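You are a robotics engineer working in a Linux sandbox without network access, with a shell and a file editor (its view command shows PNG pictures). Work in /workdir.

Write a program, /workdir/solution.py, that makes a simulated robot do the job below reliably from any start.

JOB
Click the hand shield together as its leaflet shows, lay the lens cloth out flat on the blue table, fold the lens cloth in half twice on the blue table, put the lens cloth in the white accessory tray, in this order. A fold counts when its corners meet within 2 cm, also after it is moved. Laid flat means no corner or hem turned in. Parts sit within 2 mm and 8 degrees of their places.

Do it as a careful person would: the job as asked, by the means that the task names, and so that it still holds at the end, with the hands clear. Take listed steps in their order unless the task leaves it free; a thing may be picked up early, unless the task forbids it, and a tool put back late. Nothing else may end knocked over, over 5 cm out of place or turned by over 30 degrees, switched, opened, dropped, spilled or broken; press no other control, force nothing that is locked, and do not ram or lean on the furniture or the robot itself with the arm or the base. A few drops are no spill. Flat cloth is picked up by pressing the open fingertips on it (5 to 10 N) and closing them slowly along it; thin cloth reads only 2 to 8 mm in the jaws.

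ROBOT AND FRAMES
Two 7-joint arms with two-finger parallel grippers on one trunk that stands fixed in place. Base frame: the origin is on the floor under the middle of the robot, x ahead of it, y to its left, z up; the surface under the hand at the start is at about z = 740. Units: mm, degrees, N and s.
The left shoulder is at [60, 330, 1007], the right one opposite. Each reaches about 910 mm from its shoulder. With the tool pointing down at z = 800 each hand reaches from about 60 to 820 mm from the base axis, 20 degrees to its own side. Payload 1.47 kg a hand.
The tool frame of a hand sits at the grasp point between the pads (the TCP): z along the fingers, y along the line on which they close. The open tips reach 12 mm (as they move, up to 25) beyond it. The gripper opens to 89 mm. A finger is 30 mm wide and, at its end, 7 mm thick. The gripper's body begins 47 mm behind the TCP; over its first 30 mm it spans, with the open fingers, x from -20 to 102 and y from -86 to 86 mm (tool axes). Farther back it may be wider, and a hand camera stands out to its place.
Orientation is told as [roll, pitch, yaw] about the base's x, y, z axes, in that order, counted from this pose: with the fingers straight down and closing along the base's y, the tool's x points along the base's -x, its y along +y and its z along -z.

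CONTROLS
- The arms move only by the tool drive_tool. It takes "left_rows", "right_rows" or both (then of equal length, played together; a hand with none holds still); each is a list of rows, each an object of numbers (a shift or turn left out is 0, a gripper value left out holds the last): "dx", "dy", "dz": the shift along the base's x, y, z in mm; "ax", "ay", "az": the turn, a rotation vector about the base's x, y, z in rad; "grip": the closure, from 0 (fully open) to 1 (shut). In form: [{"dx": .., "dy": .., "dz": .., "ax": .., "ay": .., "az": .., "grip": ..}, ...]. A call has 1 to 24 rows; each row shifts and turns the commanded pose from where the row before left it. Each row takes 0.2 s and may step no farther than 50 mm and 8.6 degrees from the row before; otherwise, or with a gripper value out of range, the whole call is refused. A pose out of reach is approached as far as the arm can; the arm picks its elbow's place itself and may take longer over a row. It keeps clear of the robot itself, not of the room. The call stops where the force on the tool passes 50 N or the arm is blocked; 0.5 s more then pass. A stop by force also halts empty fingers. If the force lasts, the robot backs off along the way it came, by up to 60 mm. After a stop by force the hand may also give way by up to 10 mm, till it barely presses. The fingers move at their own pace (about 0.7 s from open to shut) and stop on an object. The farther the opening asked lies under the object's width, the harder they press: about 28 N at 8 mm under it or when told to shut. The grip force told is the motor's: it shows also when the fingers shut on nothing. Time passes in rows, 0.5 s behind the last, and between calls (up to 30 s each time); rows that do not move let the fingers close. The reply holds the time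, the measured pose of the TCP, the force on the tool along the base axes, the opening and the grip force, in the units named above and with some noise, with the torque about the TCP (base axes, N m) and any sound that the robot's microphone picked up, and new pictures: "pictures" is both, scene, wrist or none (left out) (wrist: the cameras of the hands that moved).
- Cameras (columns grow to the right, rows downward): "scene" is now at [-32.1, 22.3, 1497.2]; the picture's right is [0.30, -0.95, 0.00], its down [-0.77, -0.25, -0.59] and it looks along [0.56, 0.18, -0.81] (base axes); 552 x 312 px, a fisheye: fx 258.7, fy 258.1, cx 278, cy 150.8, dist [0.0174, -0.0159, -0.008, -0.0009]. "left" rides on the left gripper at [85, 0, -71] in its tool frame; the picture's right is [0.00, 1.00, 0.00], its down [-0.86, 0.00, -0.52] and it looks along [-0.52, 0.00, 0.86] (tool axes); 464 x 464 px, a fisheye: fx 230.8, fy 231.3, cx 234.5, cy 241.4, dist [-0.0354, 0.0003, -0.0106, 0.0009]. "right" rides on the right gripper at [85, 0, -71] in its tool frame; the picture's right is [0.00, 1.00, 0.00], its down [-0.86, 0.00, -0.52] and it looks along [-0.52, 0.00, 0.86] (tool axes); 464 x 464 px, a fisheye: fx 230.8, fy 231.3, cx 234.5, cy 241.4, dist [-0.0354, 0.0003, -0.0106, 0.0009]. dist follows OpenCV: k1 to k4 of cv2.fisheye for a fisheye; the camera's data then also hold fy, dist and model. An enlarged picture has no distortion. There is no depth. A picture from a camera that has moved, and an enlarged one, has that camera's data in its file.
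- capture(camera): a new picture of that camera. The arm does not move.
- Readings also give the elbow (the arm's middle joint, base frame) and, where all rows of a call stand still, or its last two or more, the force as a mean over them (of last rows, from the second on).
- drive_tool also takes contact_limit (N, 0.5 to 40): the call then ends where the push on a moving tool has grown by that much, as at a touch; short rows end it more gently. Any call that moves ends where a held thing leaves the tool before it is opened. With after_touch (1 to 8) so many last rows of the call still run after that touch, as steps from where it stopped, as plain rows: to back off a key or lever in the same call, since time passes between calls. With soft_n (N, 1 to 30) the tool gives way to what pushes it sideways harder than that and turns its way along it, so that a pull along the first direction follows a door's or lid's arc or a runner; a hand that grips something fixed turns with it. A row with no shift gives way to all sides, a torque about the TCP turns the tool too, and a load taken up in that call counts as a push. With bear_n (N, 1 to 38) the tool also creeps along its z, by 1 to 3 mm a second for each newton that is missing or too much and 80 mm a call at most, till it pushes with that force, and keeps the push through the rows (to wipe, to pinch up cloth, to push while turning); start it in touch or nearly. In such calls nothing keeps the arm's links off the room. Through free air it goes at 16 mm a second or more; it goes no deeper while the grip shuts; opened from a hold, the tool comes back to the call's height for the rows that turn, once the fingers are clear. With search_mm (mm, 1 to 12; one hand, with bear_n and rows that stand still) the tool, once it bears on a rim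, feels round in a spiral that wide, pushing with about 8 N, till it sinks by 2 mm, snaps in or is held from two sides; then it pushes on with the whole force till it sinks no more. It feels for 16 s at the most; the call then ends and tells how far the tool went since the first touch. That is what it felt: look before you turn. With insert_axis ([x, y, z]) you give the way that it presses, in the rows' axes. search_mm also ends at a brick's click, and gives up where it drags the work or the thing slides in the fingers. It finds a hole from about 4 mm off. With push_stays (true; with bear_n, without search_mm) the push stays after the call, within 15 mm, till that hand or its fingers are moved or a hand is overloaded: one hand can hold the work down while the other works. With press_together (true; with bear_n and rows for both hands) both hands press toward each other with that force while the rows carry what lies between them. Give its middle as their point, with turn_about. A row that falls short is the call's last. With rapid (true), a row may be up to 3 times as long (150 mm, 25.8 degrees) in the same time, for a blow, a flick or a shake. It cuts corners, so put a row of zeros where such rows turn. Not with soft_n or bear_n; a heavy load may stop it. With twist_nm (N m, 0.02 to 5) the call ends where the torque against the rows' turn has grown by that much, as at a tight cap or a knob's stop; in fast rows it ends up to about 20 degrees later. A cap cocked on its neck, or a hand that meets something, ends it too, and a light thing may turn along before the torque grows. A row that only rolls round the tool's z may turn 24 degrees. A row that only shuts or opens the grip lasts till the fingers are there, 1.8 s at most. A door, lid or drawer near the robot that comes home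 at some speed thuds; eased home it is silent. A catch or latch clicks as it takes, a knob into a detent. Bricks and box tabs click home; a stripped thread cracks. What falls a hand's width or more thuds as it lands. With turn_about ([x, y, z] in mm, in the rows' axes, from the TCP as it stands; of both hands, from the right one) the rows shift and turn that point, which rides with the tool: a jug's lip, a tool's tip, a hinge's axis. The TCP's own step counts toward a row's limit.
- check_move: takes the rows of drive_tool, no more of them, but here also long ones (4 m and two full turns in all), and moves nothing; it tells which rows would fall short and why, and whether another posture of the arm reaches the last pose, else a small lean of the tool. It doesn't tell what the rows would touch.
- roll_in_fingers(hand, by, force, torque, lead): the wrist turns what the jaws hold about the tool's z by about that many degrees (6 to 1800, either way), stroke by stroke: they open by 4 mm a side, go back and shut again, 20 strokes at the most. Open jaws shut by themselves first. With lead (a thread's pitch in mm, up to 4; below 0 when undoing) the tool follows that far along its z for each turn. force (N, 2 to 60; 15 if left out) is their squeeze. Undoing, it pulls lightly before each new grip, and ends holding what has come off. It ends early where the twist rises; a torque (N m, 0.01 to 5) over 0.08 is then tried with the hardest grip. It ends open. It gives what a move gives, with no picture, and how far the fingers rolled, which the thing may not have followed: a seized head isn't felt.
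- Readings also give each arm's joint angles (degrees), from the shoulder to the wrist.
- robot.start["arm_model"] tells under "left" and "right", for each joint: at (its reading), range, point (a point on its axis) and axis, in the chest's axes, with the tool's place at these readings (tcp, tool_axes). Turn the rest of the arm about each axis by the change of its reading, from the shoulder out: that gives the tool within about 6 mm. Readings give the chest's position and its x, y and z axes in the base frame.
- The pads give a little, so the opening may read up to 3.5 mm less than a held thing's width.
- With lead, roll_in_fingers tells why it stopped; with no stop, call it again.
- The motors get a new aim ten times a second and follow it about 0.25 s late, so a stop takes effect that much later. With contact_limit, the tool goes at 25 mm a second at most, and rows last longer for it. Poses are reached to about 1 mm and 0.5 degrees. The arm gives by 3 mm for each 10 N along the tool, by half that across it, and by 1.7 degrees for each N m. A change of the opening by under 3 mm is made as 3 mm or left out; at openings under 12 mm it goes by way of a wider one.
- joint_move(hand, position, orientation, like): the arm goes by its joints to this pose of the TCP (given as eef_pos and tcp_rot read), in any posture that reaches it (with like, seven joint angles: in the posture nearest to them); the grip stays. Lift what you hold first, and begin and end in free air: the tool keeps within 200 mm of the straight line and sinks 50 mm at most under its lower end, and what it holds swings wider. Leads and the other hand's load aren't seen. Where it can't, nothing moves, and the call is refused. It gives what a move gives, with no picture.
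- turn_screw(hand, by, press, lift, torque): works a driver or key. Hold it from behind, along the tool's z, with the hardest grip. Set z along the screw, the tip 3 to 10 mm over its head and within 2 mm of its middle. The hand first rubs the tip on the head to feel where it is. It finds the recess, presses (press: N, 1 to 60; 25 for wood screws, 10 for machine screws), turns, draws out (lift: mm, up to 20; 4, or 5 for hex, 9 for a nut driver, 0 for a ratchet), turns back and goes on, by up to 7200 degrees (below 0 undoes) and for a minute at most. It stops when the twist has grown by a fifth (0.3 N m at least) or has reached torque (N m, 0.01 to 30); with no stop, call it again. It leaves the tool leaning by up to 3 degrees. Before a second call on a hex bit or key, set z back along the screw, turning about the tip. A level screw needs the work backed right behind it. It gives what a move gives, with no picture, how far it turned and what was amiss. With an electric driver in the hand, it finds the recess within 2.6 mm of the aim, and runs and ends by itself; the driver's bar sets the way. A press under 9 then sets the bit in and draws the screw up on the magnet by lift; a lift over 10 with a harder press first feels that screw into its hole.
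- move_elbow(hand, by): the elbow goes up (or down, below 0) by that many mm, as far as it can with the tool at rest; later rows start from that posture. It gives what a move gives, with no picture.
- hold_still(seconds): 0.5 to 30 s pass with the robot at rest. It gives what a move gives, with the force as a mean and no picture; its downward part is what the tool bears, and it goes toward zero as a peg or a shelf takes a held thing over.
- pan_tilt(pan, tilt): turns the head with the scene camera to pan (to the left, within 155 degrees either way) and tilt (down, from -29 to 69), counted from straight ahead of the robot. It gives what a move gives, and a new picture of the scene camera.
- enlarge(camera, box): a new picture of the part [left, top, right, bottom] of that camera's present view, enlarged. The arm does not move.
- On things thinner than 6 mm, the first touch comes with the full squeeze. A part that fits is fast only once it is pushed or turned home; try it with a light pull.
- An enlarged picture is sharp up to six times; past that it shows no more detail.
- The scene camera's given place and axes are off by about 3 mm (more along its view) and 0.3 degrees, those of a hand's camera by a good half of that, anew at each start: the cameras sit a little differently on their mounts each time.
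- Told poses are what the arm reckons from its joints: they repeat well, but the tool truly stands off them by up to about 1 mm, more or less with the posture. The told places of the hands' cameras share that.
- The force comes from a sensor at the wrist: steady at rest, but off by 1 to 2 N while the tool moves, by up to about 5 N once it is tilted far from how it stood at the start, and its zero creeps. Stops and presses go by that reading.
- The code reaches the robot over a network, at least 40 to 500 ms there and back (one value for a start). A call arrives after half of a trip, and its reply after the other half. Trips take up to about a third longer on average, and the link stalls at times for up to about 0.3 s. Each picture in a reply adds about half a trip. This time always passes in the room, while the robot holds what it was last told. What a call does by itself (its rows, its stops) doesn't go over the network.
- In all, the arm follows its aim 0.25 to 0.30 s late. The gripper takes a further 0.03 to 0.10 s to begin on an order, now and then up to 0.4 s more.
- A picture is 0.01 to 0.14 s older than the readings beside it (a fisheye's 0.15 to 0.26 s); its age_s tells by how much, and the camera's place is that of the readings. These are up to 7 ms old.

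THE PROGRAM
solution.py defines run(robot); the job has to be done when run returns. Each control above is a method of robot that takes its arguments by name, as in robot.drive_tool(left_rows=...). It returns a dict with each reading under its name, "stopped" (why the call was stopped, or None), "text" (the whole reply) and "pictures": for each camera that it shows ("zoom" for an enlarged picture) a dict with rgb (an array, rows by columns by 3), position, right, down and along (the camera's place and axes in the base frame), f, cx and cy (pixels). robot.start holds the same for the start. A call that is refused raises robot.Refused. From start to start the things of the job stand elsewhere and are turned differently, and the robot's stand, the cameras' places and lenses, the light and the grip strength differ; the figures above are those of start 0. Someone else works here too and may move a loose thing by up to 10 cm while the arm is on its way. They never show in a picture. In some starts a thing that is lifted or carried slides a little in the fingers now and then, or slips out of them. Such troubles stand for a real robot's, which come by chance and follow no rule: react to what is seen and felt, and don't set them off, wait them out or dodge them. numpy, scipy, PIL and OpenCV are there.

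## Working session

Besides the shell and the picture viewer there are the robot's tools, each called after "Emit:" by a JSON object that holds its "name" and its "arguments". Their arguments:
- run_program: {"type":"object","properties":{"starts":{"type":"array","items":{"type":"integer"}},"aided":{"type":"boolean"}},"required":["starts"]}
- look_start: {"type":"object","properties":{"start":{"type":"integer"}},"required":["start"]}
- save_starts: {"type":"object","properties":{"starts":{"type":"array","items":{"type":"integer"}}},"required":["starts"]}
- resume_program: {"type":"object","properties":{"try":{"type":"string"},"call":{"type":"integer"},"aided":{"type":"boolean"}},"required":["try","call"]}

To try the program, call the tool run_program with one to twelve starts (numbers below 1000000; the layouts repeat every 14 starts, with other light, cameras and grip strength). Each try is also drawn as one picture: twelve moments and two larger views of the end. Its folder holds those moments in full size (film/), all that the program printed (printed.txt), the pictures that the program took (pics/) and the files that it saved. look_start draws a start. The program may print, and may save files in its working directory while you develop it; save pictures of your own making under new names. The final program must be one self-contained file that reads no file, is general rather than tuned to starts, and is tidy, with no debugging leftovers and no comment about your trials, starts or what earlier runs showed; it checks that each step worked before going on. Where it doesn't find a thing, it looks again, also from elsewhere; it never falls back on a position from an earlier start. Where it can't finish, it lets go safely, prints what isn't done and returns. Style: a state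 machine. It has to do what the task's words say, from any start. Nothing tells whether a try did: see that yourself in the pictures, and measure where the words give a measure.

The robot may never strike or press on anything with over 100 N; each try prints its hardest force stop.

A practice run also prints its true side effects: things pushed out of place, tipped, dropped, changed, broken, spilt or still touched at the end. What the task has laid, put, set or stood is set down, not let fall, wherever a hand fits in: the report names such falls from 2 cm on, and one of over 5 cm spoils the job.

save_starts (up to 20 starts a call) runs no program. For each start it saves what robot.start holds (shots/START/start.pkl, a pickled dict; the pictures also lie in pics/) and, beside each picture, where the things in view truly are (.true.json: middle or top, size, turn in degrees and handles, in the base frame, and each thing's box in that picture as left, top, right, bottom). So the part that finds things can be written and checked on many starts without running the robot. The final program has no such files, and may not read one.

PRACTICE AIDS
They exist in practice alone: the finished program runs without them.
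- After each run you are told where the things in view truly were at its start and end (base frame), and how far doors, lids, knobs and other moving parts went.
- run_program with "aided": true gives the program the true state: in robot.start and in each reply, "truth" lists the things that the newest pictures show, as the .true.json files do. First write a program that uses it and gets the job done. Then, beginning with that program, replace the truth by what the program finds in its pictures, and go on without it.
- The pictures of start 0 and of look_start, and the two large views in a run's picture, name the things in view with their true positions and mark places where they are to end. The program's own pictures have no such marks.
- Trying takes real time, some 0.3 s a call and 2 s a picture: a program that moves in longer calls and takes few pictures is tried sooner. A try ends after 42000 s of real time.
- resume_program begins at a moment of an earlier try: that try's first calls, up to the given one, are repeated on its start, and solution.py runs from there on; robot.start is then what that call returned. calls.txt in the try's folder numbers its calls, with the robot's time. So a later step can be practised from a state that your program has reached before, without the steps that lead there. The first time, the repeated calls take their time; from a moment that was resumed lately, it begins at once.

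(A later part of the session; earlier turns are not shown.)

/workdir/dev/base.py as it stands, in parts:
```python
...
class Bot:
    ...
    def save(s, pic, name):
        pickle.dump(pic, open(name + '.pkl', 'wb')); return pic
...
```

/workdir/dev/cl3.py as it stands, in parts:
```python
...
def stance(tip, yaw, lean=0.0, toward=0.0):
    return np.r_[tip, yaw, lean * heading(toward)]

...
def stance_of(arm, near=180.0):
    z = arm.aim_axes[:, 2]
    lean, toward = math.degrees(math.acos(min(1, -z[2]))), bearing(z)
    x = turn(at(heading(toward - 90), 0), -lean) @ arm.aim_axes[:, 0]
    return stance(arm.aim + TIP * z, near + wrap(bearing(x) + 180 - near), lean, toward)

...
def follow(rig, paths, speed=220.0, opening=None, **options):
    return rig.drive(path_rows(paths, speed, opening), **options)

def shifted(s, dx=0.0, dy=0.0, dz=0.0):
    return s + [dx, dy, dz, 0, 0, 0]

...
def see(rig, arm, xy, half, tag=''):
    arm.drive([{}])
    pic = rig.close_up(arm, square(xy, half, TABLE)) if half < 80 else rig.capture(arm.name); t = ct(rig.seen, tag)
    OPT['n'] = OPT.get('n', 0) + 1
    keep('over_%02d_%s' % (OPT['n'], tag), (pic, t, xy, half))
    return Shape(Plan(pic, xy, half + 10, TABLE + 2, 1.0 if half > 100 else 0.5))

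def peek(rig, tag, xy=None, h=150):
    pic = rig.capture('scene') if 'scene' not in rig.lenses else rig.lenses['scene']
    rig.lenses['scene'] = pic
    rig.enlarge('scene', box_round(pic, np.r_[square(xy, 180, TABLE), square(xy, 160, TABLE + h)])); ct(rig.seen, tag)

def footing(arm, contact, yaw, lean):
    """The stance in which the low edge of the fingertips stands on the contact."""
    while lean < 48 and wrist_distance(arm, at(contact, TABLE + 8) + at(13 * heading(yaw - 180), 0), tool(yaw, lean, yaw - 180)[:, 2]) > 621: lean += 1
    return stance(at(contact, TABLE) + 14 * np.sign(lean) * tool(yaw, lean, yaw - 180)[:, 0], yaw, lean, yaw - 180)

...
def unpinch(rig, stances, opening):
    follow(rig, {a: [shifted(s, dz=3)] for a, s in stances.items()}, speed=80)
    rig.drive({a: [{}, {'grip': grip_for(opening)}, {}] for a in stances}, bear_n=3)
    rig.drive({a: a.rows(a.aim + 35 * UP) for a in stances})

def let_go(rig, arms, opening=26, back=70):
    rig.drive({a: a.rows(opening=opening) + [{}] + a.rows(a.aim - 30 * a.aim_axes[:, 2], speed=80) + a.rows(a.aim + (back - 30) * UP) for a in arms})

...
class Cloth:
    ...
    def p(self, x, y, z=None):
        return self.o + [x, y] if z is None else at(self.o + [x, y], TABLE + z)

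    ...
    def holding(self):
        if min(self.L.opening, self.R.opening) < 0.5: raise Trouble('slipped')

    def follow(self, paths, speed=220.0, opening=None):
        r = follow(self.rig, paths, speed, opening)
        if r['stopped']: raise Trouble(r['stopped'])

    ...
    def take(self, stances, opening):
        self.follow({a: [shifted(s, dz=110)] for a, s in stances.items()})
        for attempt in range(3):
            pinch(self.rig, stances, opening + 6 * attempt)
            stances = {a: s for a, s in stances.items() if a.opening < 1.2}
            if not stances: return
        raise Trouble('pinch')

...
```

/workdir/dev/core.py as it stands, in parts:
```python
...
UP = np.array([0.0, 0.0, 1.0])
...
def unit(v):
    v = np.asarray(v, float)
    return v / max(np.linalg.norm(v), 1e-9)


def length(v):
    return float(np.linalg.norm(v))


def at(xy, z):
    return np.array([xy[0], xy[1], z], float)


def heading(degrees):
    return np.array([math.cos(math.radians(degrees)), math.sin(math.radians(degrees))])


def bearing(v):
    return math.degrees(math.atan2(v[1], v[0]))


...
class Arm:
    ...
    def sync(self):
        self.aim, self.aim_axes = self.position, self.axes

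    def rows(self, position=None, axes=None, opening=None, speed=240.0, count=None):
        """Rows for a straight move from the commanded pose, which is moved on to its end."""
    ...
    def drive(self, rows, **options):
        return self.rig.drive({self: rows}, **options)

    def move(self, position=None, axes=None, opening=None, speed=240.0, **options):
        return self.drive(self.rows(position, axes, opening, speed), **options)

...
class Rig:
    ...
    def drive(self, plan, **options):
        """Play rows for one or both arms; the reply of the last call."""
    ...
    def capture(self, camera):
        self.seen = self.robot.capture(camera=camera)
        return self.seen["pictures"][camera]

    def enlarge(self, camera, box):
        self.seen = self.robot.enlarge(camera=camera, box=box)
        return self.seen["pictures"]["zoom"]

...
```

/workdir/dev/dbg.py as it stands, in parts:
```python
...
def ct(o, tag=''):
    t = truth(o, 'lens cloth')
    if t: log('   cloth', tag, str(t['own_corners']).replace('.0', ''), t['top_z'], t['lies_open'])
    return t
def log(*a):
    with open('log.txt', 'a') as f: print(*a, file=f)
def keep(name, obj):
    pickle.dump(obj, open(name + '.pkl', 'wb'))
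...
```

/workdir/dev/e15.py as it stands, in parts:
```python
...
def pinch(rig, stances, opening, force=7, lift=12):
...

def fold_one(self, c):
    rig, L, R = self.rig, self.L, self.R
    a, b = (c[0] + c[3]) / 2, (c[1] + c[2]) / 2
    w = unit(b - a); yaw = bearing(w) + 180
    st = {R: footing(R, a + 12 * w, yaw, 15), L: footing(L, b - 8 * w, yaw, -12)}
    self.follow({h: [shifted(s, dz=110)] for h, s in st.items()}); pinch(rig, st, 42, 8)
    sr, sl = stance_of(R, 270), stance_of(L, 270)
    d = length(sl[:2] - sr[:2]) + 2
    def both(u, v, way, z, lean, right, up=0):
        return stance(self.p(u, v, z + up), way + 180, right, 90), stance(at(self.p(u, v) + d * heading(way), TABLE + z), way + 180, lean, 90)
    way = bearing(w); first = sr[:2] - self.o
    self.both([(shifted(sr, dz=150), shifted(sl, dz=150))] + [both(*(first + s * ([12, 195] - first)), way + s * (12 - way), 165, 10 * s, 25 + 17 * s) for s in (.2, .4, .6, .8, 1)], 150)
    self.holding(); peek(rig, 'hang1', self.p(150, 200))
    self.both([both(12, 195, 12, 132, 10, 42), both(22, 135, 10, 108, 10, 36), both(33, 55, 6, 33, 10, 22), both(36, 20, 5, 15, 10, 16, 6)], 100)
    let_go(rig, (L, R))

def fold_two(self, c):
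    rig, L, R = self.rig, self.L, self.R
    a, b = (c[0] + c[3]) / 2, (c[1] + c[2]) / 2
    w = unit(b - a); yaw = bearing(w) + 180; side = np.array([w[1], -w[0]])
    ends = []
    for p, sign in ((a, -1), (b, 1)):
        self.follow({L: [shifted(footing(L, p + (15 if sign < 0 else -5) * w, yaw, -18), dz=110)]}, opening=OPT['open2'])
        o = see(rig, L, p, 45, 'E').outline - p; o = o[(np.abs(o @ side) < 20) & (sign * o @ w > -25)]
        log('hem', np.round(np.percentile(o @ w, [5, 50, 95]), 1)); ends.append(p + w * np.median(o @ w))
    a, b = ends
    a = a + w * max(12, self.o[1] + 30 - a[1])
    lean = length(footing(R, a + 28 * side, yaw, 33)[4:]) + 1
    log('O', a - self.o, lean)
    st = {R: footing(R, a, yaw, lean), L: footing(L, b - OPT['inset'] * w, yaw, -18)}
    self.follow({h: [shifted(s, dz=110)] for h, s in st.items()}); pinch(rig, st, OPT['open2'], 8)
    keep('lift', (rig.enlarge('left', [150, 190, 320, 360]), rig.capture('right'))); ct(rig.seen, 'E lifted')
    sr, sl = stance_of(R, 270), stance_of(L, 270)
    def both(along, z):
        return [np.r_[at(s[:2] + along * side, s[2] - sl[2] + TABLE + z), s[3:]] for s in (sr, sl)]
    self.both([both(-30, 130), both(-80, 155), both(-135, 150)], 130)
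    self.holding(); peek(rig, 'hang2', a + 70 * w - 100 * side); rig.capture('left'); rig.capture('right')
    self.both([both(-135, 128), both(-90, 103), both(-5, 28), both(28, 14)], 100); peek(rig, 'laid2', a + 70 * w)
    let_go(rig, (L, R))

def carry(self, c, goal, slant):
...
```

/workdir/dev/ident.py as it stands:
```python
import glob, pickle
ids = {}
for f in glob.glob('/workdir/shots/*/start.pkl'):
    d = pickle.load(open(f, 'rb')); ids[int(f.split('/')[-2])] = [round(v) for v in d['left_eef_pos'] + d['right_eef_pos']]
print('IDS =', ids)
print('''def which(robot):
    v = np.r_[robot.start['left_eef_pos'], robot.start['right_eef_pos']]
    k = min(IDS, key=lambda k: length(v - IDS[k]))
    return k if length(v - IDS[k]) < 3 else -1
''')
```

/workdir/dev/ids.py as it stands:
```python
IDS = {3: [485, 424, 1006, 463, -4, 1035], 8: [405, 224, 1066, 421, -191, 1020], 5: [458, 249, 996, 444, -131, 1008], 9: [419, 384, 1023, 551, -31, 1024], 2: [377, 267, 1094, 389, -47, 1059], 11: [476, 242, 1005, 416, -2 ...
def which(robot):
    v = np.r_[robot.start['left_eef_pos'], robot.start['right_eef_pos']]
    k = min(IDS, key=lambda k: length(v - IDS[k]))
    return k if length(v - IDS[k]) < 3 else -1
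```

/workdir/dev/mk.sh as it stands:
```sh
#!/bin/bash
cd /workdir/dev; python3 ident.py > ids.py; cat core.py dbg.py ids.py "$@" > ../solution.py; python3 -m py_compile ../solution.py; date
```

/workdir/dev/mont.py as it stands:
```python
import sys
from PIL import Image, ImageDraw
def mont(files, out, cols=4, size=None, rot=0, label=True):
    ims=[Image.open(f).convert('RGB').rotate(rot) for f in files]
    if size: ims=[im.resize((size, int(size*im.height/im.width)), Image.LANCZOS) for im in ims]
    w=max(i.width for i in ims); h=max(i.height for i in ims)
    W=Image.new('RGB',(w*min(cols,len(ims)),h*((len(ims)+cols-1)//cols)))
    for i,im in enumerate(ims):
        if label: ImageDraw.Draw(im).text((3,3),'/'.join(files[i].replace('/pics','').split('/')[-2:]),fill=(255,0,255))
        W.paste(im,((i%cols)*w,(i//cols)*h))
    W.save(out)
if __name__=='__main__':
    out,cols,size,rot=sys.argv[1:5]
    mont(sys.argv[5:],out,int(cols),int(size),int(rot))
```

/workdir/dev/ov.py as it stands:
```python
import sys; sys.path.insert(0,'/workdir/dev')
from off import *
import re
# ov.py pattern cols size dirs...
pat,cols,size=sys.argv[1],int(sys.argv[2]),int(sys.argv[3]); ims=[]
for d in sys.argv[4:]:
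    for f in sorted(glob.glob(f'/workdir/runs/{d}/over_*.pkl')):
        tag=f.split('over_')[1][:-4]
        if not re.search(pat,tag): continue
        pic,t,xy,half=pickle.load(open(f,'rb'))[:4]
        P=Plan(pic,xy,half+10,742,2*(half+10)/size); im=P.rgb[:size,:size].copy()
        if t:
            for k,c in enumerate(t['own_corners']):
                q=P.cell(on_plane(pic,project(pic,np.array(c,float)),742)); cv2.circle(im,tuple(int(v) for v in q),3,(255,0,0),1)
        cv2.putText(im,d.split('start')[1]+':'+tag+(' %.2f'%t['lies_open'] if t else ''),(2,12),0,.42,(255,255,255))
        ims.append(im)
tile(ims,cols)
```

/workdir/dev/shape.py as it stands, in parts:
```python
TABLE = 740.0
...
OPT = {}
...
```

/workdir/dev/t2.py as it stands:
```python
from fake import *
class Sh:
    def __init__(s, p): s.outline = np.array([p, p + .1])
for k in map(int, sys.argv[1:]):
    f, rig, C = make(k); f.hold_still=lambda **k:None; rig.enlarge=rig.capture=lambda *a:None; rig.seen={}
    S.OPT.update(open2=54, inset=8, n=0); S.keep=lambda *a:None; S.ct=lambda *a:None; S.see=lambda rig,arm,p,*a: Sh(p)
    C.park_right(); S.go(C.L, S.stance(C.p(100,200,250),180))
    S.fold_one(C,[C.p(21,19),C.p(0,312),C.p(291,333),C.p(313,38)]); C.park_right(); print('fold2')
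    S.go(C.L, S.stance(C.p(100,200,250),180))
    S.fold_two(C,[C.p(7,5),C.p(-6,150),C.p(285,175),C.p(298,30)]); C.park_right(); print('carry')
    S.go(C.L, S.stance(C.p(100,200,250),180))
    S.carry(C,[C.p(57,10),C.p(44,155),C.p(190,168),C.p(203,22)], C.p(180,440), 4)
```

```bash
cd /workdir; sed -i 's/self.o\[1\] + 30 - a\[1\])$/self.o[1] + 32 - a[1])/; s/a + 28 \* side, yaw, 33)\[4:\]) + 1/a + 15 * side, yaw, 33)[4:])/; s/both(-30, 130), both(-80, 155), both(-135, 150)/both(-30, 130), both(-80, 155), both(-145, 150)/; s/both(-135, 128), both(-90, 103), both(-5, 28), both(28, 14)/both(-145, 128), both(-100, 103), both(-15, 28), both(15, 14)/' dev/e15.py; dev/mk.sh shape.py sh2.py cl3.py e15.py; cd dev; python3 t2.py 0 | sed -n 14,22p | cut -c1-200
```

```text
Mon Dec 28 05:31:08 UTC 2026
  t36 l [141 141 114] lean 17 margin 52 J[ 0 20 56 55] r [150  42 119] lean 41 margin 43 J[ 14  30  32 -66] gap (73, 4, 5, '[152  26 138]')
  t37 l [141 140   6] lean 17 margin 49 J[ 0 25 40 48] r [150  44  11] lean 41 margin 39 J[ 14  37  26 -75] gap (70, 4, 5, '[152  27  30]')
  t40 l [141 140   4] lean 17 margin 49 J[ 0 26 40 48] r [150  44   9] lean 41 margin 38 J[  9  43  28 -78] gap (70, 4, 5, '[152  27  27]')
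  t41 l [141 140  16] lean 17 margin 49 J[ 0 25 42 49] r [150  44  21] lean 41 margin 39 J[  7  45  29 -78] gap (70, 4, 5, '[152  27  33]')
  t44 l [ -3 128 150] lean 17 margin 31 J[-3 14 65 50] r [  6  31 155] lean 41 margin 42 J[  2  50  23 -71] gap (70, 4, 5, '[  7  14 173]')
  t47 l [156 142  14] lean 17 margin 28 J[ 2 24 42 50] r [165  45  19] lean 41 margin 33 J[  0  51  34 -79] gap (70, 4, 5, '[  7  14 151]')
  t49 l [156 151  83] lean 17 margin 52 J[ 0 21 52 53] r [167  25  81] lean 41 margin 33 J[ -1  51  36 -79] gap (70, 4, 5, '[167  29  37]')
  t52 r [  10 -230  250] lean 0 margin 51 J[-7  0 71 11] gap (128, 4, 5, '[168 -16 134]')
carry
```

Emit:
{"name": "resume_program", "arguments": {"try": "013_start2", "call": 110, "aided": true}}

```text
start 2: the program crashed; ended at 295 s after 64 calls; force stops 0; side effects: none; picture: runs/019_start2/film.png
truly, at the start (base frame, mm): clear cover glass middle [640.0, 12.0, 759.0], turned -90.0 degrees; dark green filter glass middle [560.0, 12.0, 759.0], turned -90.0 degrees; clear cover glass middle [480.0, 12.0, 759.0], turned -90.0 degrees; yellow glass retainer middle [383.0, -55.0, 756.0], turned 46.0 degrees; black shield grip middle [384.0, 205.0, 771.0], turned 0.0 degrees; lens cloth middle [461.0, 463.0, 760.0], its own corners [[434.0, 566.0, 741.0], [471.0, 438.0, 741.0], [422.0, 347.0, 741.0], [493.0, 382.0, 770.0]], 21% lying open; blue table top [670.0, 490.0, 740.0], turned -90.0 degrees; white accessory tray top [500.0, 763.0, 744.0], turned -86.0 degrees; short kitting board middle [520.0, 130.0, 749.0], turned -90.0 degrees; hand shield middle [554.0, 208.0, 766.0], turned -90.0 degrees
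truly, at the end (base frame, mm): clear cover glass middle [640.0, 12.0, 759.0], turned -90.0 degrees; dark green filter glass middle [560.0, 12.0, 759.0], turned -90.0 degrees; clear cover glass middle [480.0, 12.0, 759.0], turned -90.0 degrees; yellow glass retainer middle [383.0, -55.0, 756.0], turned 46.0 degrees; black shield grip middle [384.0, 205.0, 771.0], turned 0.0 degrees; lens cloth middle [534.0, 342.0, 768.0], its own corners [[445.0, 352.0, 743.0], [498.0, 388.0, 741.0], [456.0, 386.0, 745.0], [454.0, 355.0, 741.0]], 16% lying open; blue table top [670.0, 490.0, 740.0], turned -90.0 degrees; white accessory tray top [500.0, 771.0, 744.0], turned -86.0 degrees; white accessory tray middle [500.0, 771.0, 755.0], turned -86.0 degrees; short kitting board middle [520.0, 130.0, 749.0], turned -90.0 degrees; hand shield middle [554.0, 208.0, 766.0], turned -90.0 degrees; folded orange t-shirt middle [560.0, 1116.0, 769.0], turned -89.0 degrees; folded orange t-shirt middle [566.0, 1108.0, 749.0], turned -91.0 degrees
Traceback (most recent call last):
  File "solution.py", line 848, in run
    look_down(rig, L, home, 260, 130, 'tray')
    ~~~~~~~~~^^^^^^^^^^^^^^^^^^^^^^^^^^^^^^^^
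  File "solution.py", line 512, in look_down
    return see(rig, arm, xy, half, tag)
  File "solution.py", line 519, in see
    return Shape(Plan(pic, xy, half + 10, TABLE + 2, 1.0 if half > 100 else 0.5))
  File "solution.py", line 380, in __init__
    if self.area < 200: raise Trouble("no cloth in view")
                        ^^^^^^^^^^^^^^^^^^^^^^^^^^^^^^^^^
<run_path>.Trouble: no cloth in view
```

```bash
cd /workdir; cut -c1-290 runs/019_start2/log.txt | sed 's/ J\[[-0-9,]*\]//g; s/ T\[[-0-9.,]*\]//g' | head -75; python3 dev/ov.py '.' 6 315 019_start2; cp pics/m.png pics/m1.png; cd runs/019_start2/pics; ls *.png | tr '\n' ' '
```

```text
t185.6 l [421.4,517.3,1011.2] [0.1,6.3,-179.9] F[0.2,-0.2,0.2] w0.0/19.3 r [330.0,92.9,1014.8] [-0.1,0.0,-134.9] F[-0.4,-0.1,0.3] w45.6/0.1  
t186.4  
   cloth flat [[611, 656, 746], [320, 635, 741], [341, 341, 741], [633, 360, 741]] 747.0 1.0
flat area 1.006 [[339, 342], [316, 633], [609, 656], [632, 364]] size 294 292 corner gaps [4, 5, 0, 2] side gaps [1, 1, 1, 1]
t190.7 l [465.1,626.8,877.7] [-0.1,-11.9,-85.6] F[0.3,0.4,0.1] w0.0/19.6 r [485.1,357.3,878.1] [0.0,43.8,-85.8] F[0.2,-1.0,1.0] w45.1/0.1  
t192.7 l [464.9,627.8,771.1] [0.0,-11.8,-85.6] F[0.5,0.4,0.4] w41.7/0.0 r [485.0,357.9,771.0] [0.0,43.8,-85.8] F[0.1,-1.1,0.9] w42.3/0.0  
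t193.9 l [466.3,628.3,767.0] [0.5,-11.6,-85.7] F[-0.2,-0.8,7.2] w42.0/1.4 r [485.7,358.2,767.6] [0.4,44.1,-85.6] F[-0.6,-2.1,6.6] w42.3/0.4  
t199.7 l [466.7,629.2,767.7] [0.3,-11.7,-85.3] F[-0.2,0.3,8.7] w2.8/4.3 r [483.8,358.9,768.3] [0.1,44.5,-85.7] F[-1.1,-0.8,6.2] w3.6/8.9  
t200.7 l [464.2,627.0,774.8] [-0.1,-12.0,-85.3] F[0.1,0.4,0.2] w2.5/3.6 r [484.4,357.9,774.4] [0.0,44.1,-85.7] F[0.2,-1.1,0.7] w2.0/5.6  
GRIP right [484. 375. 750. 274.  -3.  44.] 42 -> 2.0 5.6 [-0.6  0.4  6.7]
GRIP left [464. 623. 743. 274.   1. -12.] 42 -> 2.5 3.6 [ 0.1 -0.9  7.4]
t205.3 l [576.4,564.7,929.9] [-9.9,2.4,-168.1] F[-0.2,-0.3,-0.2] w2.5/3.7 r [330.5,496.2,918.8] [-57.8,14.7,-176.1] F[0.9,-1.6,0.9] w2.5/5.9  
   cloth hang1 [[602, 561, 778], [595, 570, 777], [312, 493, 785], [319, 485, 774]] 915.0 0.13
t209.8 l [605.3,360.0,780.4] [-9.9,1.3,-175.2] F[-0.5,-0.2,-0.1] w2.5/3.9 r [356.1,335.4,785.9] [-16.0,1.0,-175.4] F[0.6,-0.2,0.1] w2.0/5.4  
t212.4 l [605.0,355.5,848.2] [-9.9,1.1,-175.2] F[0.1,-0.4,0.0] w26.3/0.1 r [356.8,326.3,852.8] [-16.0,1.1,-175.4] F[-0.1,-0.4,0.4] w26.0/0.2  
t216.0 r [330.5,92.4,1015.8] [-0.2,-0.3,-135.1] F[-0.3,0.0,0.1] w26.0/0.1  
t218.8 l [423.0,517.7,1010.0] [-0.1,6.0,179.8] F[0.3,0.1,-0.1] w26.3/0.0  
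t220.4  
   cloth fold1 [[615, 482, 741], [611, 494, 741], [317, 463, 741], [319, 459, 741]] 757.0 0.5
fold1 area 0.526 [[331, 318], [313, 467], [606, 502], [624, 353]] size 295 151 corner gaps [1, 5, 6, 4] side gaps [2, 1, 1, 2]
t223.9 l [476.9,345.1,878.2] [-0.1,-17.8,-83.3] F[0.4,0.9,0.8] w54.3/0.0  
t224.7  
   cloth E [[615, 482, 741], [611, 494, 741], [317, 463, 741], [319, 459, 741]] 757.0 0.5
hem [-3.  -2.5 -2. ]
t226.8 l [461.2,473.1,877.8] [0.0,-17.8,-83.4] F[0.1,0.7,0.3] w54.3/0.1  
t228.4  
   cloth E [[615, 482, 741], [611, 494, 741], [317, 463, 741], [319, 459, 741]] 757.0 0.5
hem [-3.4 -2.9 -2.4]
O [155.06826599  31.84914565] 45.0
t231.1 l [462.4,468.5,878.3] [0.0,-17.8,-83.4] F[0.3,0.6,0.4] w54.3/0.1 r [476.3,346.9,878.3] [-0.2,44.8,-83.6] F[0.3,-1.1,0.9] w26.0/0.0  
t232.9 l [461.5,467.6,769.8] [0.0,-17.8,-83.4] F[0.4,0.8,0.2] w54.3/0.1 r [476.5,348.2,770.1] [-0.2,44.9,-83.6] F[0.3,-1.1,1.1] w54.0/0.0  
t234.1 l [463.0,468.0,766.4] [0.3,-17.7,-83.5] F[-0.8,-0.4,9.1] w55.2/1.7 r [476.9,348.6,767.5] [-0.1,45.1,-83.6] F[-0.1,-2.3,6.2] w54.3/0.9  
t239.9 l [464.8,468.4,768.8] [0.7,-17.9,-83.5] F[-0.2,-0.2,12.5] w3.1/7.1 r [477.0,349.8,769.2] [0.5,45.3,-83.1] F[0.3,-0.5,7.6] w2.8/7.9  
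t241.1 l [461.7,467.3,773.4] [0.1,-18.0,-83.3] F[0.3,0.1,0.2] w3.1/6.5 r [475.9,349.1,774.3] [0.1,44.8,-83.2] F[0.2,-0.4,1.1] w2.8/7.8  
GRIP right [474. 364. 750. 277.  -5.  45.] 54 -> 2.8 7.8 [-0.   2.4  6.7]
GRIP left [463. 461. 744. 277.   2. -18.] 54 -> 3.1 6.5 [ 0.1 -1.   5.3]
   cloth E lifted [[602, 479, 741], [588, 496, 741], [348, 463, 741], [346, 460, 741]] 768.0 0.43
t244.9 l [318.5,450.0,914.0] [0.1,-18.0,-83.4] F[0.7,-0.2,0.1] w3.1/6.7 r [332.4,331.1,915.6] [0.1,44.8,-83.2] F[0.2,-0.5,0.9] w2.8/7.1  
   cloth hang2 [[317, 424, 741], [325, 444, 757], [313, 459, 771], [323, 448, 768]] 908.0 0.08
t248.5 l [476.9,469.6,778.8] [0.0,-18.0,-83.4] F[0.2,0.2,0.1] w3.1/7.5 r [490.6,350.6,779.0] [0.0,44.8,-83.2] F[0.2,-0.2,1.2] w2.8/7.4  
   cloth laid2 [[341, 428, 747], [371, 457, 748], [363, 470, 749], [370, 453, 741]] 773.0 0.24
t251.4 l [475.2,479.2,847.2] [0.1,-18.0,-83.3] F[0.3,0.5,0.0] w26.0/0.1 r [493.8,329.4,839.9] [0.1,44.8,-83.2] F[0.2,-1.0,0.9] w25.5/0.0  
t254.9 r [330.3,91.6,1014.5] [0.2,0.0,-135.0] F[-0.3,0.1,0.1] w25.5/0.1  
t258.0 l [421.4,519.0,1011.7] [-0.3,6.3,179.9] F[0.2,-0.1,0.0] w26.0/0.0  
t258.8  
   cloth fold2 [[341, 428, 745], [370, 457, 748], [363, 470, 748], [370, 453, 740]] 769.0 0.27
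fold2 area 0.282 [[370, 310], [343, 467], [495, 492], [521, 335]] size 154 159 corner gaps [8, 15, 6, 10] side gaps [7, 9, 4, 3]
t259.8  
   cloth open2 [[341, 428, 745], [370, 457, 748], [363, 470, 748], [370, 453, 740]] 769.0 0.27
t262.9 l [393.0,827.0,880.6] [-0.1,0.1,89.9] F[0.2,0.3,-0.2] w26.0/0.0  
t265.1 l [393.0,826.5,778.6] [0.0,0.2,90.0] F[0.6,0.1,0.0] w3.9/26.4  
t267.4 l [393.4,757.3,861.4] [-0.3,0.1,93.8] F[0.0,0.1,-0.2] w33.9/0.1  
t271.8 l [501.1,352.5,877.4] [0.1,-11.8,-36.8] F[0.2,0.1,0.0] w33.9/0.0  
t273.0 l [500.6,352.4,771.1] [0.0,-11.8,-36.8] F[-0.6,1.3,2.9] w40.0/0.6  
t274.2 l [500.5,352.3,770.9] [-0.2,-12.0,-36.9] F[-1.8,1.6,6.7] w40.3/0.3  
t276.0 l [501.4,352.2,769.5] [0.2,-12.0,-36.8] F[0.9,0.6,4.4] w7.6/23.5  
t277.0 l [500.5,351.9,780.3] [0.0,-11.9,-36.7] F[0.1,0.3,-0.1] w7.3/22.8  
GRIP left [505. 348. 743. 323.  10.  -7.] 40 -> 7.3 22.8 [-0.2  1.3 12.9]
t279.8 l [435.8,423.0,1001.6] [-0.1,-24.9,-36.6] F[0.3,0.3,0.1] w7.3/22.6  left hand out of reach, approached as far as the arm can: row 11 (row 11: joint 2, 7 at its end (1 is at the shoulder); short by 25.0 mm and 1.0 degrees)
t280.6 l [435.3,425.6,1002.5] [-0.1,-24.8,-36.5] F[0.3,0.1,0.4] w7.3/22.8  left hand out of reach, approached as far as the arm can: row 1 (row 1: joint 2, 7 at its end (1 is at the shoulder); short by 22.0 mm and 1.0 degrees)
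   cloth carried [[408, 394, 792], [454, 414, 791], [404, 412, 792], [413, 396, 799]] 988.0 0.14
t281.6 l [434.7,428.8,1002.5] [-0.6,-24.5,-35.8] F[0.1,0.0,0.2] w7.3/22.1  left hand out of reach, approached as far as the arm can: row 1 (row 1: joint 2, 7 at its end (1 is at the shoulder); short by 17.0 mm and 0.0 degrees)
t284.6 l [568.4,313.4,856.9] [0.7,-13.4,-36.3] F[0.3,0.5,0.5] w7.3/22.7  
t286.0 l [566.2,364.4,845.9] [0.7,-13.3,-36.8] F[0.1,-0.1,0.1] w7.3/21.9  left hand out of reach, approached as far as the arm can: row 4 (row 4: joint 7 at its end (1 is at the shoulder); short by 11.0 mm and 0.0 degrees)
t286.8  left hand out of reach, approached as far as the arm can: row 1 (row 1: joint 7 at its end (1 is at the shoulder); short by 15.0 mm and 0.0 degrees)
t288.4 l [566.1,365.1,843.9] [0.7,-13.3,-36.8] F[-0.2,-0.1,0.1] w46.5/0.1  
t289.2 l [566.5,364.3,879.5] [0.7,-13.3,-36.8] F[0.3,0.2,0.2] w46.5/0.1  
t290.2 l [566.3,364.5,939.6] [0.7,-13.3,-36.8] F[0.0,0.3,-0.1] w46.5/0.1  
t294.2 l [429.1,763.3,920.8] [-0.2,6.1,-179.8] F[0.2,0.0,0.0] w46.5/0.1  
t295.0  
   cloth tray [[445, 352, 743], [498, 388, 741], [456, 386, 745], [454, 355, 741]] 818.0 0.16
136_left.png 139_left.png 147_scene.png 148_zoom.png 155_left.png 158_zoom.png 161_zoom.png 168_zoom.png 169_right.png 172_zoom.png 173_left.png 174_right.png 176_zoom.png 182_left.png 184_zoom.png 196_zoom.png 207_left.png 
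```

```bash
cd /workdir/runs/019_start2/pics; python3 ../../../dev/mont.py /workdir/pics/m2.png 4 470 0 148_zoom.png 168_zoom.png 169_right.png 172_zoom.png 173_left.png 174_right.png 176_zoom.png 184_zoom.png; python3 - <<'E'
from PIL import Image
a=Image.open('/workdir/pics/m1.png'); b=Image.open('/workdir/pics/m2.png')
W=Image.new('RGB',(1890,315+b.height)); W.paste(a.crop((0,0,1890,315)),(0,0)); W.paste(b,(0,315)); W.save('/workdir/pics/m.png')
E
```

```text
(no output)
```

View /workdir/pics/m.png

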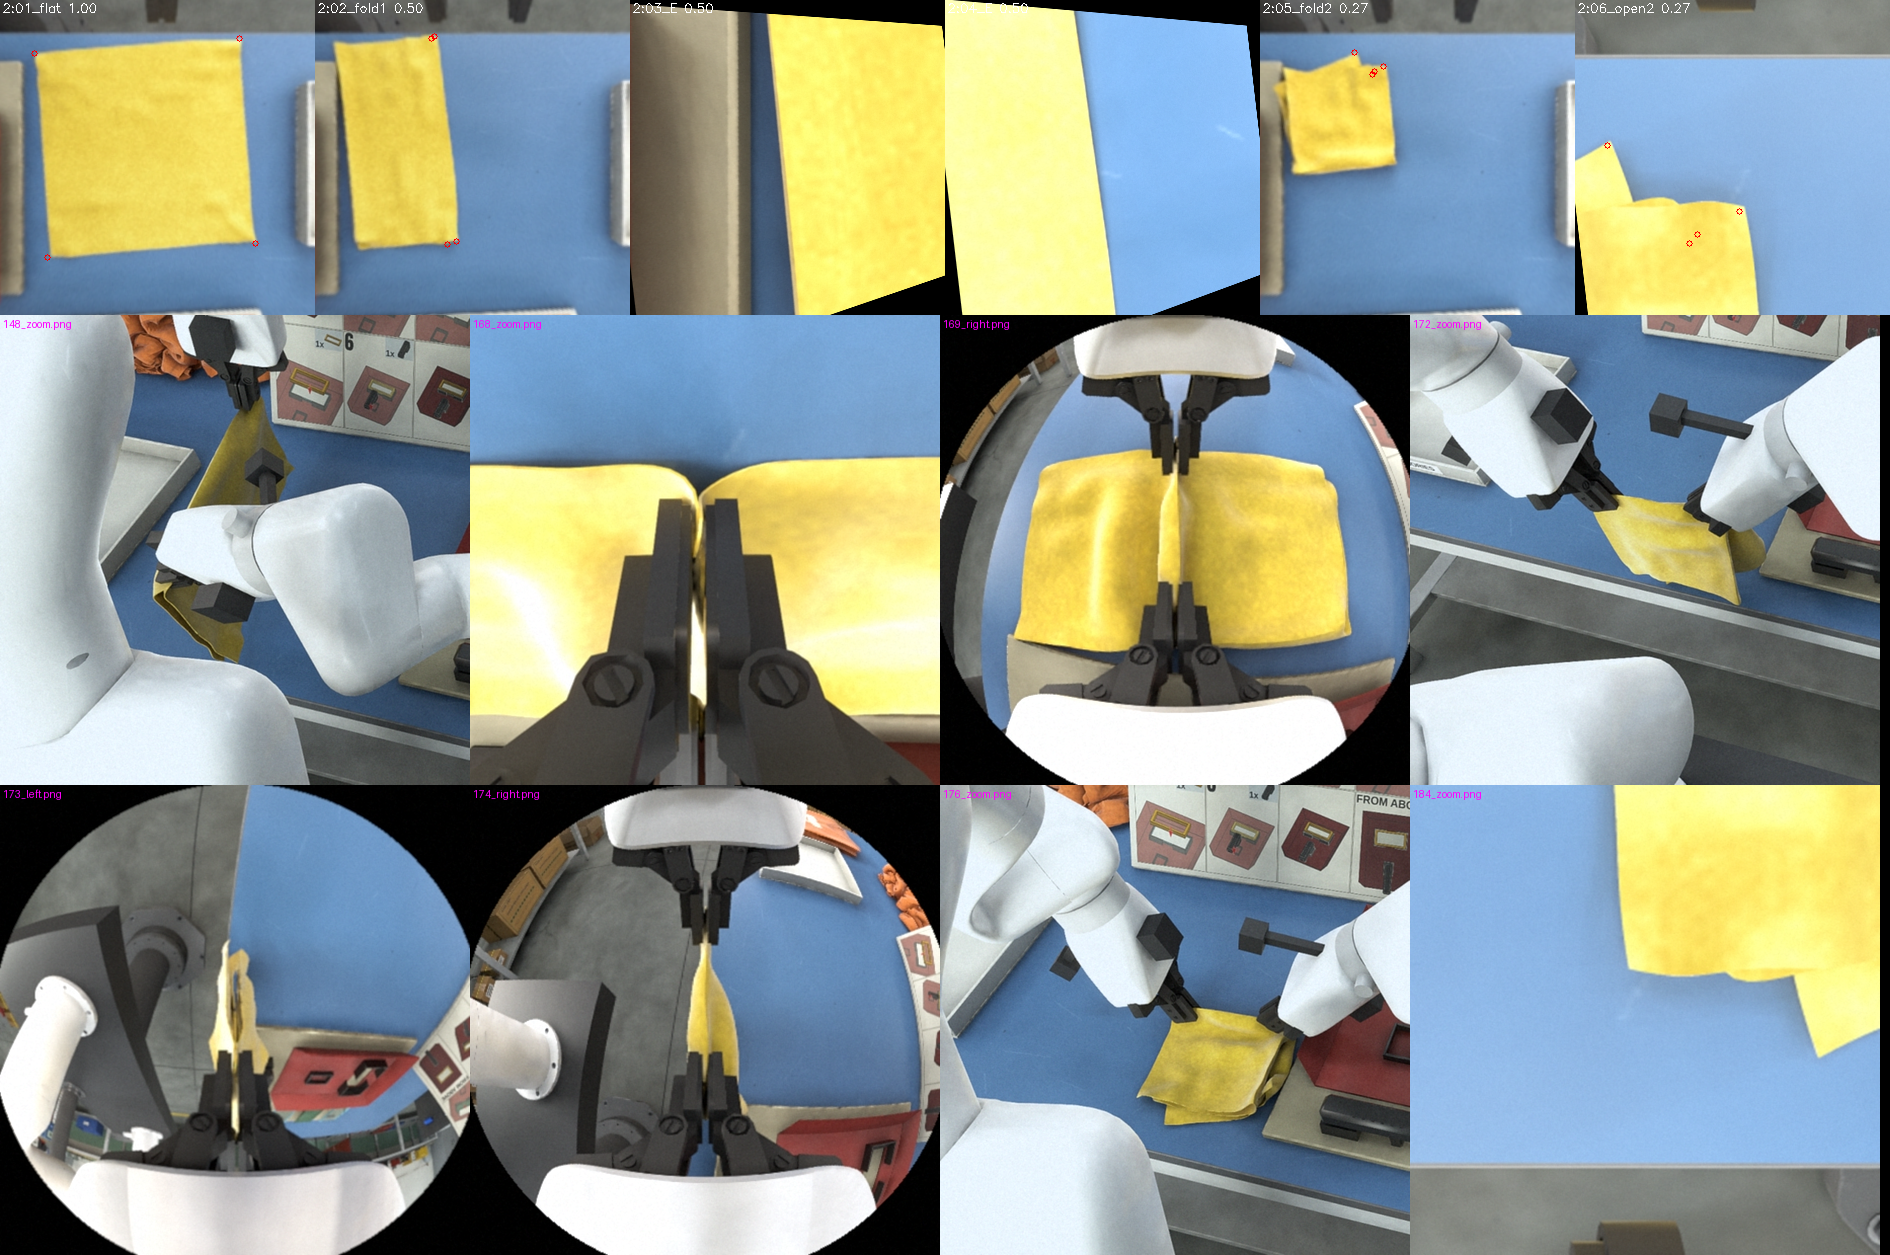

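```bash
cd /workdir
python3 - <<'E'
s=open('/workdir/dev/e15.py').read()
head=s[:s.index('def fold_one')]
new='''def fold_one(self, c):
    rig, L, R = self.rig, self.L, self.R
    back = unit(c[0] - c[3])
    a, b = (c[0] + c[3]) / 2 + OPT['bias'][0] * back, (c[1] + c[2]) / 2 + OPT['bias'][1] * back
    w = unit(b - a); yaw = bearing(w) + 180
    st = {R: footing(R, a + 12 * w, yaw, 15), L: footing(L, b - 8 * w, yaw, -12)}
    self.follow({h: [shifted(s, dz=110)] for h, s in st.items()}); pinch(rig, st, 42, 8)
    sr, sl = stance_of(R, 270), stance_of(L, 270)
    d = length(sl[:2] - sr[:2]) + 2
    def both(u, v, way, z, lean, right, up=0):
        return stance(self.p(u, v, z + up), way + 180, right, 90), stance(at(self.p(u, v) + d * heading(way), TABLE + z), way + 180, lean, 90)
    way = bearing(w); first = sr[:2] - self.o
    self.both([(shifted(sr, dz=150), shifted(sl, dz=150))] + [both(*(first + s * ([10, 197] - first)), way + s * (10 - way), 165, 10 * s, 25 + 17 * s) for s in (.2, .4, .6, .8, 1)], 150)
    self.holding(); peek(rig, 'hang1', self.p(150, 200))
    self.both([both(10, 197, 10, 132, 10, 42), both(18, 137, 8, 106, 10, 36), both(27, 58, 5, 28, 10, 22), both(29, 24, 4, 13, 10, 16, 5)], 100)
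    let_go(rig, (L, R))

def hem_at(self, p, w, sign, tag):
    side = np.array([w[1], -w[0]])
    o = see(self.rig, self.L, p, 30, tag).outline - p; o = o[(np.abs(o @ side) < 20) & (sign * o @ w > -20)]
    log('hem', np.round(np.percentile(o @ w, [5, 50, 95]), 1))
    return p + w * np.median(o @ w)

def fold_two(self, c):
    rig, L, R = self.rig, self.L, self.R
    a, b = (c[0] + c[3]) / 2, (c[1] + c[2]) / 2
    w = unit(b - a); yaw = bearing(w) + 180; side = np.array([w[1], -w[0]]); opening = OPT['open2']
    self.follow({L: [shifted(footing(L, a + 15 * w, yaw, -12), dz=110)]}, opening=opening); a = hem_at(self, a, w, -1, 'O')
    self.follow({L: [shifted(footing(L, b - 5 * w, yaw, -OPT['lean2']), dz=50)]}); b = hem_at(self, b, w, 1, 'E')
    k = np.array(ct(rig.seen)['own_corners'])[:, :2]; p = (k[0] + k[3] - k[1] - k[2]) @ w / 2
    drag = max(0, 7 - p); log('protrudes', p, 'drag', drag)
    a = a + w * max(8 + drag / 2, self.o[1] + 20 + drag - a[1])
    sr = footing(R, a, yaw, 33); log('O', a - self.o, sr)
    self.follow({R: [shifted(sr, dz=110), shifted(sr, dz=4)]}, opening=opening)
    if drag > 1:
        R.drive([{}, {}, {}], bear_n=3, insert_axis=[0, 0, -1])
        R.drive(R.rows(R.aim - at(drag * w, 0), speed=20), bear_n=3, insert_axis=[0, 0, -1])
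        b = hem_at(self, b, w, 1, 'E2')
    sl = footing(L, b - OPT['inset'] * w, yaw, -OPT['lean2'])
    self.follow({L: [shifted(sl, dz=4)]}); see(rig, L, b, 40, 'E3')
    rig.drive({h: [{}, {}, {}] for h in (L, R)}, bear_n=8, insert_axis=[0, 0, -1])
    rig.drive({h: [{'grip': 1.0}, {}] for h in (L, R)})
    rig.drive({h: [{'dz': 6.0}] * 2 for h in (L, R)}); L.sync(); R.sync(); log('GRIP', L.opening, R.opening)
    keep('lift', (rig.enlarge('left', [150, 190, 320, 360]), rig.capture('right'))); ct(rig.seen, 'E lifted')
    sr, sl = stance_of(R, 270), stance_of(L, 270)
    d, rise, lean = length(sl[:2] - sr[:2]) + 1, sr[2] - sl[2], length(sr[4:])
    def both(p, way, z):
        return stance(at(p, TABLE + z + rise), way + 180, lean, way), stance(at(p + d * heading(way), TABLE + z), way + 180, -OPT['lean2'], way)
    way, end = 78, self.p(178, 52); along = heading(way - 90)
    self.both([both(sr[:2], bearing(w), 140), both(end - 70 * along, 85, 165), both(end - 160 * along, way, 160)], 130)
    self.holding(); peek(rig, 'hang2', self.p(20, 150)); rig.capture('left'); rig.capture('right')
    self.both([both(end - 160 * along, way, 130), both(end - 115 * along, way, 104), both(end - 32 * along, way, 26), both(end, way, 13)], 100); peek(rig, 'laid2', self.p(100, 130))
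    let_go(rig, (L, R))

def carry(self, c, goal, slant):
    rig, L = self.rig, self.L
    w = unit(c[1] - c[3]); contact, lean, opening, hang, half = c[3] + 34 * w, 12, 40, 188, 102 - 20
    way = heading(slant + 135); yaw = bearing(way)
    self.take({L: footing(L, contact, bearing(w), lean)}, opening)
    floor = TABLE + 4; s = stance_of(L, 120); start = goal + (hang + 12 - half) * way
    self.follow({L: [stance(at(contact + 60 * w, TABLE + hang + 50), s[3], 25, s[3] - 180), stance(at(start, TABLE + hang + 55), yaw, 25, yaw - 180)]}, speed=130)
    peek(rig, 'carried', goal, 220)
    self.follow({L: [stance(at(start, floor + hang), yaw, 25, yaw - 180), stance(at(goal - half * way, floor + 16), yaw, lean, yaw - 180)]}, speed=100)
    unpinch(rig, {L: shifted(footing(L, goal - (half - 14) * way, yaw, lean), dz=5)}, opening + 6)
    L.move(L.aim + 60 * UP)

'''
tail=s[s.index('def run'):].replace("open2=54, inset=8","open2=46, inset=4, lean2=14, bias=(3, 7)")
open('/workdir/dev/e16.py','w').write(head+new+tail)
E
dev/mk.sh shape.py sh2.py cl3.py e16.py; cd dev; sed -i "s/S.OPT.update(open2=54, inset=8, n=0)/S.OPT.update(open2=46, inset=4, lean2=14, bias=(3,7), n=0)/; s/S.ct=lambda \*a:None/S.ct=lambda *a:{'own_corners':np.zeros((4,3))}/; s/\[C.p(57,10),C.p(44,155),C.p(190,168),C.p(203,22)\]/[C.p(50,58),C.p(80,200),C.p(223,170),C.p(193,27)]/; s/\[C.p(7,5),C.p(-6,150),C.p(285,175),C.p(298,30)\]/[C.p(2,5),C.p(-8,150),C.p(283,170),C.p(293,25)]/" t2.py; python3 t2.py 0 | cut -c1-200
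```

```text
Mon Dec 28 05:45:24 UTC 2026
  t5 l [100 200 250] lean 0 margin 23 J[ -8  -1  70 -26] gap (311, 5, 5, '[ 141 -367  265]')
  t8 l [140 300 113] lean 11 margin 58 J[-4 12 60 47] r [162  50 120] lean 42 margin 37 J[  5  40  37 -69] gap (214, 4, 5, '[164  33 138]')
  t10 l [140 300   6] lean 11 margin 66 J[-1 14 46 43] r [162  51  13] lean 42 margin 33 J[  6  45  31 -77] gap (212, 3, 5, '[163  34  31]')
  t12 l [140 300   3] lean 11 margin 66 J[ 0 14 45 44] r [162  51   9] lean 42 margin 32 J[  4  48  32 -79] gap (212, 4, 5, '[163  34  27]')
  t13 l [140 300  15] lean 11 margin 66 J[ 0 13 47 44] r [162  51  21] lean 42 margin 32 J[  3  49  32 -78] gap (212, 4, 5, '[163  34  33]')
  t18 l [258 241 165] lean 9 margin 67 J[  5 -13  57  -3] r [ 10 197 165] lean 60 margin 29 J[ 5 52  8 11] gap (55, 0, 3, '[  8 175 177]')
  t22 l [280  42  13] lean 9 margin 69 J[  2 -17  40  16] r [29 24 18] lean 15 margin 26 J[-9 21 42 48] gap (54, 2, 4, '[29 17 42]')
  t24 l [280  36  83] lean 9 margin 69 J[  2 -14  49  14] r [29 16 87] lean 15 margin 48 J[-6 15 47 51] gap (37, 2, 4, '[ 29   9 111]')
  t27 r [  10 -230  250] lean 0 margin 57 J[-1  0 71 12] gap (36, 2, 4, '[ 29 -16 139]')
fold2
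  t29 l [100 200 250] lean 0 margin 56 J[ -8  -2  70 -26] gap (130, 3, 5, '[  10 -230  275]')
  t32 l [147  16 113] lean 11 margin 43 J[ 6 16 48 75] gap (118, 3, 5, '[  10 -230  275]')
  t34 l [139 141  53] lean 13 margin 43 J[-3 19 44 54] gap (145, 3, 5, '[  10 -230  275]')
  t37 r [146  39  12] lean 32 margin 35 J[  9  23  33 -58] gap (48, 4, 5, '[147  25  68]')
  t40 l [139 143   7] lean 13 margin 47 J[-1 22 38 51] gap (56, 4, 5, '[147  18  28]')
  t43 l [139 143   3] lean 13 margin 47 J[ 0 22 37 51] r [146  32   7] lean 32 margin 37 J[  4  31  33 -63] gap (57, 4, 5, '[147  18  28]')
  t44 l [139 143  15] lean 13 margin 47 J[ 0 21 39 52] r [146  32  19] lean 32 margin 38 J[  3  32  34 -63] gap (57, 4, 5, '[147  18  34]')
  t47 l [ 45 195 160] lean 13 margin 47 J[-4  9 67 36] r [ 21  85 164] lean 32 margin 37 J[ -8  20  31 -22] gap (57, 4, 5, '[121  41 182]')
  t50 l [201 162  13] lean 13 margin 45 J[ 2 14 47 44] r [178  52  17] lean 35 margin 34 J[  3  22  23 -40] gap (58, 4, 5, '[ 19  72 155]')
  t52 l [203 169  82] lean 13 margin 65 J[ 0 13 57 45] r [174  35  81] lean 35 margin 34 J[  2  24  25 -41] gap (64, 4, 5, '[175  38  37]')
  t55 r [  10 -230  250] lean 0 margin 53 J[-5  0 71 12] gap (117, 4, 5, '[170  -4 135]')
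carry
  t58 l [100 200 250] lean 0 margin 58 J[ -1   0  70 -27] gap (190, 1, 4, '[  10 -230  275]')
  t60 l [182  44 113] lean 11 margin 45 J[  2  16  41 -78] gap (133, 3, 5, '[  10 -230  275]')
  t61 l [182  44   6] lean 11 margin 42 J[  3  24  24 -86] gap (130, 3, 5, '[  10 -230  275]')
  t64 l [182  44   3] lean 11 margin 42 J[  1  26  24 -87] gap (137, 3, 5, '[  10 -230  275]')
  t65 l [182  44  15] lean 11 margin 42 J[  0  24  25 -86] gap (134, 3, 5, '[  10 -230  275]')
  t70 l [ 97 466 242] lean 24 margin 41 J[  -6   26   84 -111] gap (138, 3, 5, '[  10 -230  275]')
  t71 l [ 91 517 243] lean 24 margin 39 J[  -4   26   90 -109] gap (223, 0, 5, '[  10 -230  275]')
  t75 l [242 386  20] lean 11 margin 42 J[  0  16  48 -92] gap (213, 0, 5, '[  10 -230  275]')
  t76 l [242 386  11] lean 11 margin 66 J[  0  16  47 -92] gap (213, 0, 5, '[  10 -230  275]')
  t78 l [242 386  38] lean 11 margin 66 J[  0  15  50 -92] gap (213, 0, 5, '[  10 -230  275]')
  t80 l [242 386  98] lean 11 margin 64 J[  0  14  57 -90] gap (212, 0, 5, '[  10 -230  275]')
```

```bash
cd /workdir; sed -i 's/self.p(178, 52)/self.p(174, 48)/' dev/e16.py; dev/mk.sh shape.py sh2.py cl3.py e16.py
```

```text
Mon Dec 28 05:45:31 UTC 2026
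```

Emit:
{"name": "resume_program", "arguments": {"try": "013_start2", "call": 110, "aided": true}}

```text
start 2: the program ran to its end; ended at 298 s after 72 calls; force stops 1, the hardest at 50 N; side effects: none; picture: runs/020_start2/film.png
truly, at the start (base frame, mm): clear cover glass middle [640.0, 12.0, 759.0], turned -90.0 degrees; dark green filter glass middle [560.0, 12.0, 759.0], turned -90.0 degrees; clear cover glass middle [480.0, 12.0, 759.0], turned -90.0 degrees; yellow glass retainer middle [383.0, -55.0, 756.0], turned 46.0 degrees; black shield grip middle [384.0, 205.0, 771.0], turned 0.0 degrees; lens cloth middle [461.0, 463.0, 760.0], its own corners [[434.0, 566.0, 741.0], [471.0, 438.0, 741.0], [422.0, 347.0, 741.0], [493.0, 382.0, 770.0]], 21% lying open; blue table top [670.0, 490.0, 740.0], turned -90.0 degrees; white accessory tray top [500.0, 763.0, 744.0], turned -86.0 degrees; short kitting board middle [520.0, 130.0, 749.0], turned -90.0 degrees; hand shield middle [554.0, 208.0, 766.0], turned -90.0 degrees
truly, at the end (base frame, mm): clear cover glass middle [640.0, 12.0, 759.0], turned -90.0 degrees; dark green filter glass middle [560.0, 12.0, 759.0], turned -90.0 degrees; clear cover glass middle [480.0, 11.0, 759.0], turned -90.0 degrees; yellow glass retainer middle [383.0, -56.0, 756.0], turned 47.0 degrees; black shield grip middle [383.0, 204.0, 771.0], turned 0.0 degrees; lens cloth middle [496.0, 767.0, 755.0], its own corners [[426.0, 835.0, 751.0], [455.0, 822.0, 745.0], [430.0, 827.0, 757.0], [449.0, 791.0, 747.0]], 24% lying open; blue table top [670.0, 490.0, 740.0], turned -90.0 degrees; white accessory tray top [500.0, 768.0, 744.0], turned -86.0 degrees; white accessory tray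 middle [500.0, 768.0, 755.0], turned -86.0 degrees; short kitting board middle [520.0, 129.0, 749.0], turned -90.0 degrees; hand shield middle [544.0, 190.0, 766.0], turned -96.0 degrees; folded orange t-shirt middle [560.0, 1116.0, 769.0], turned -89.0 degrees; folded orange t-shirt middle [566.0, 1108.0, 749.0], turned -91.0 degrees
```

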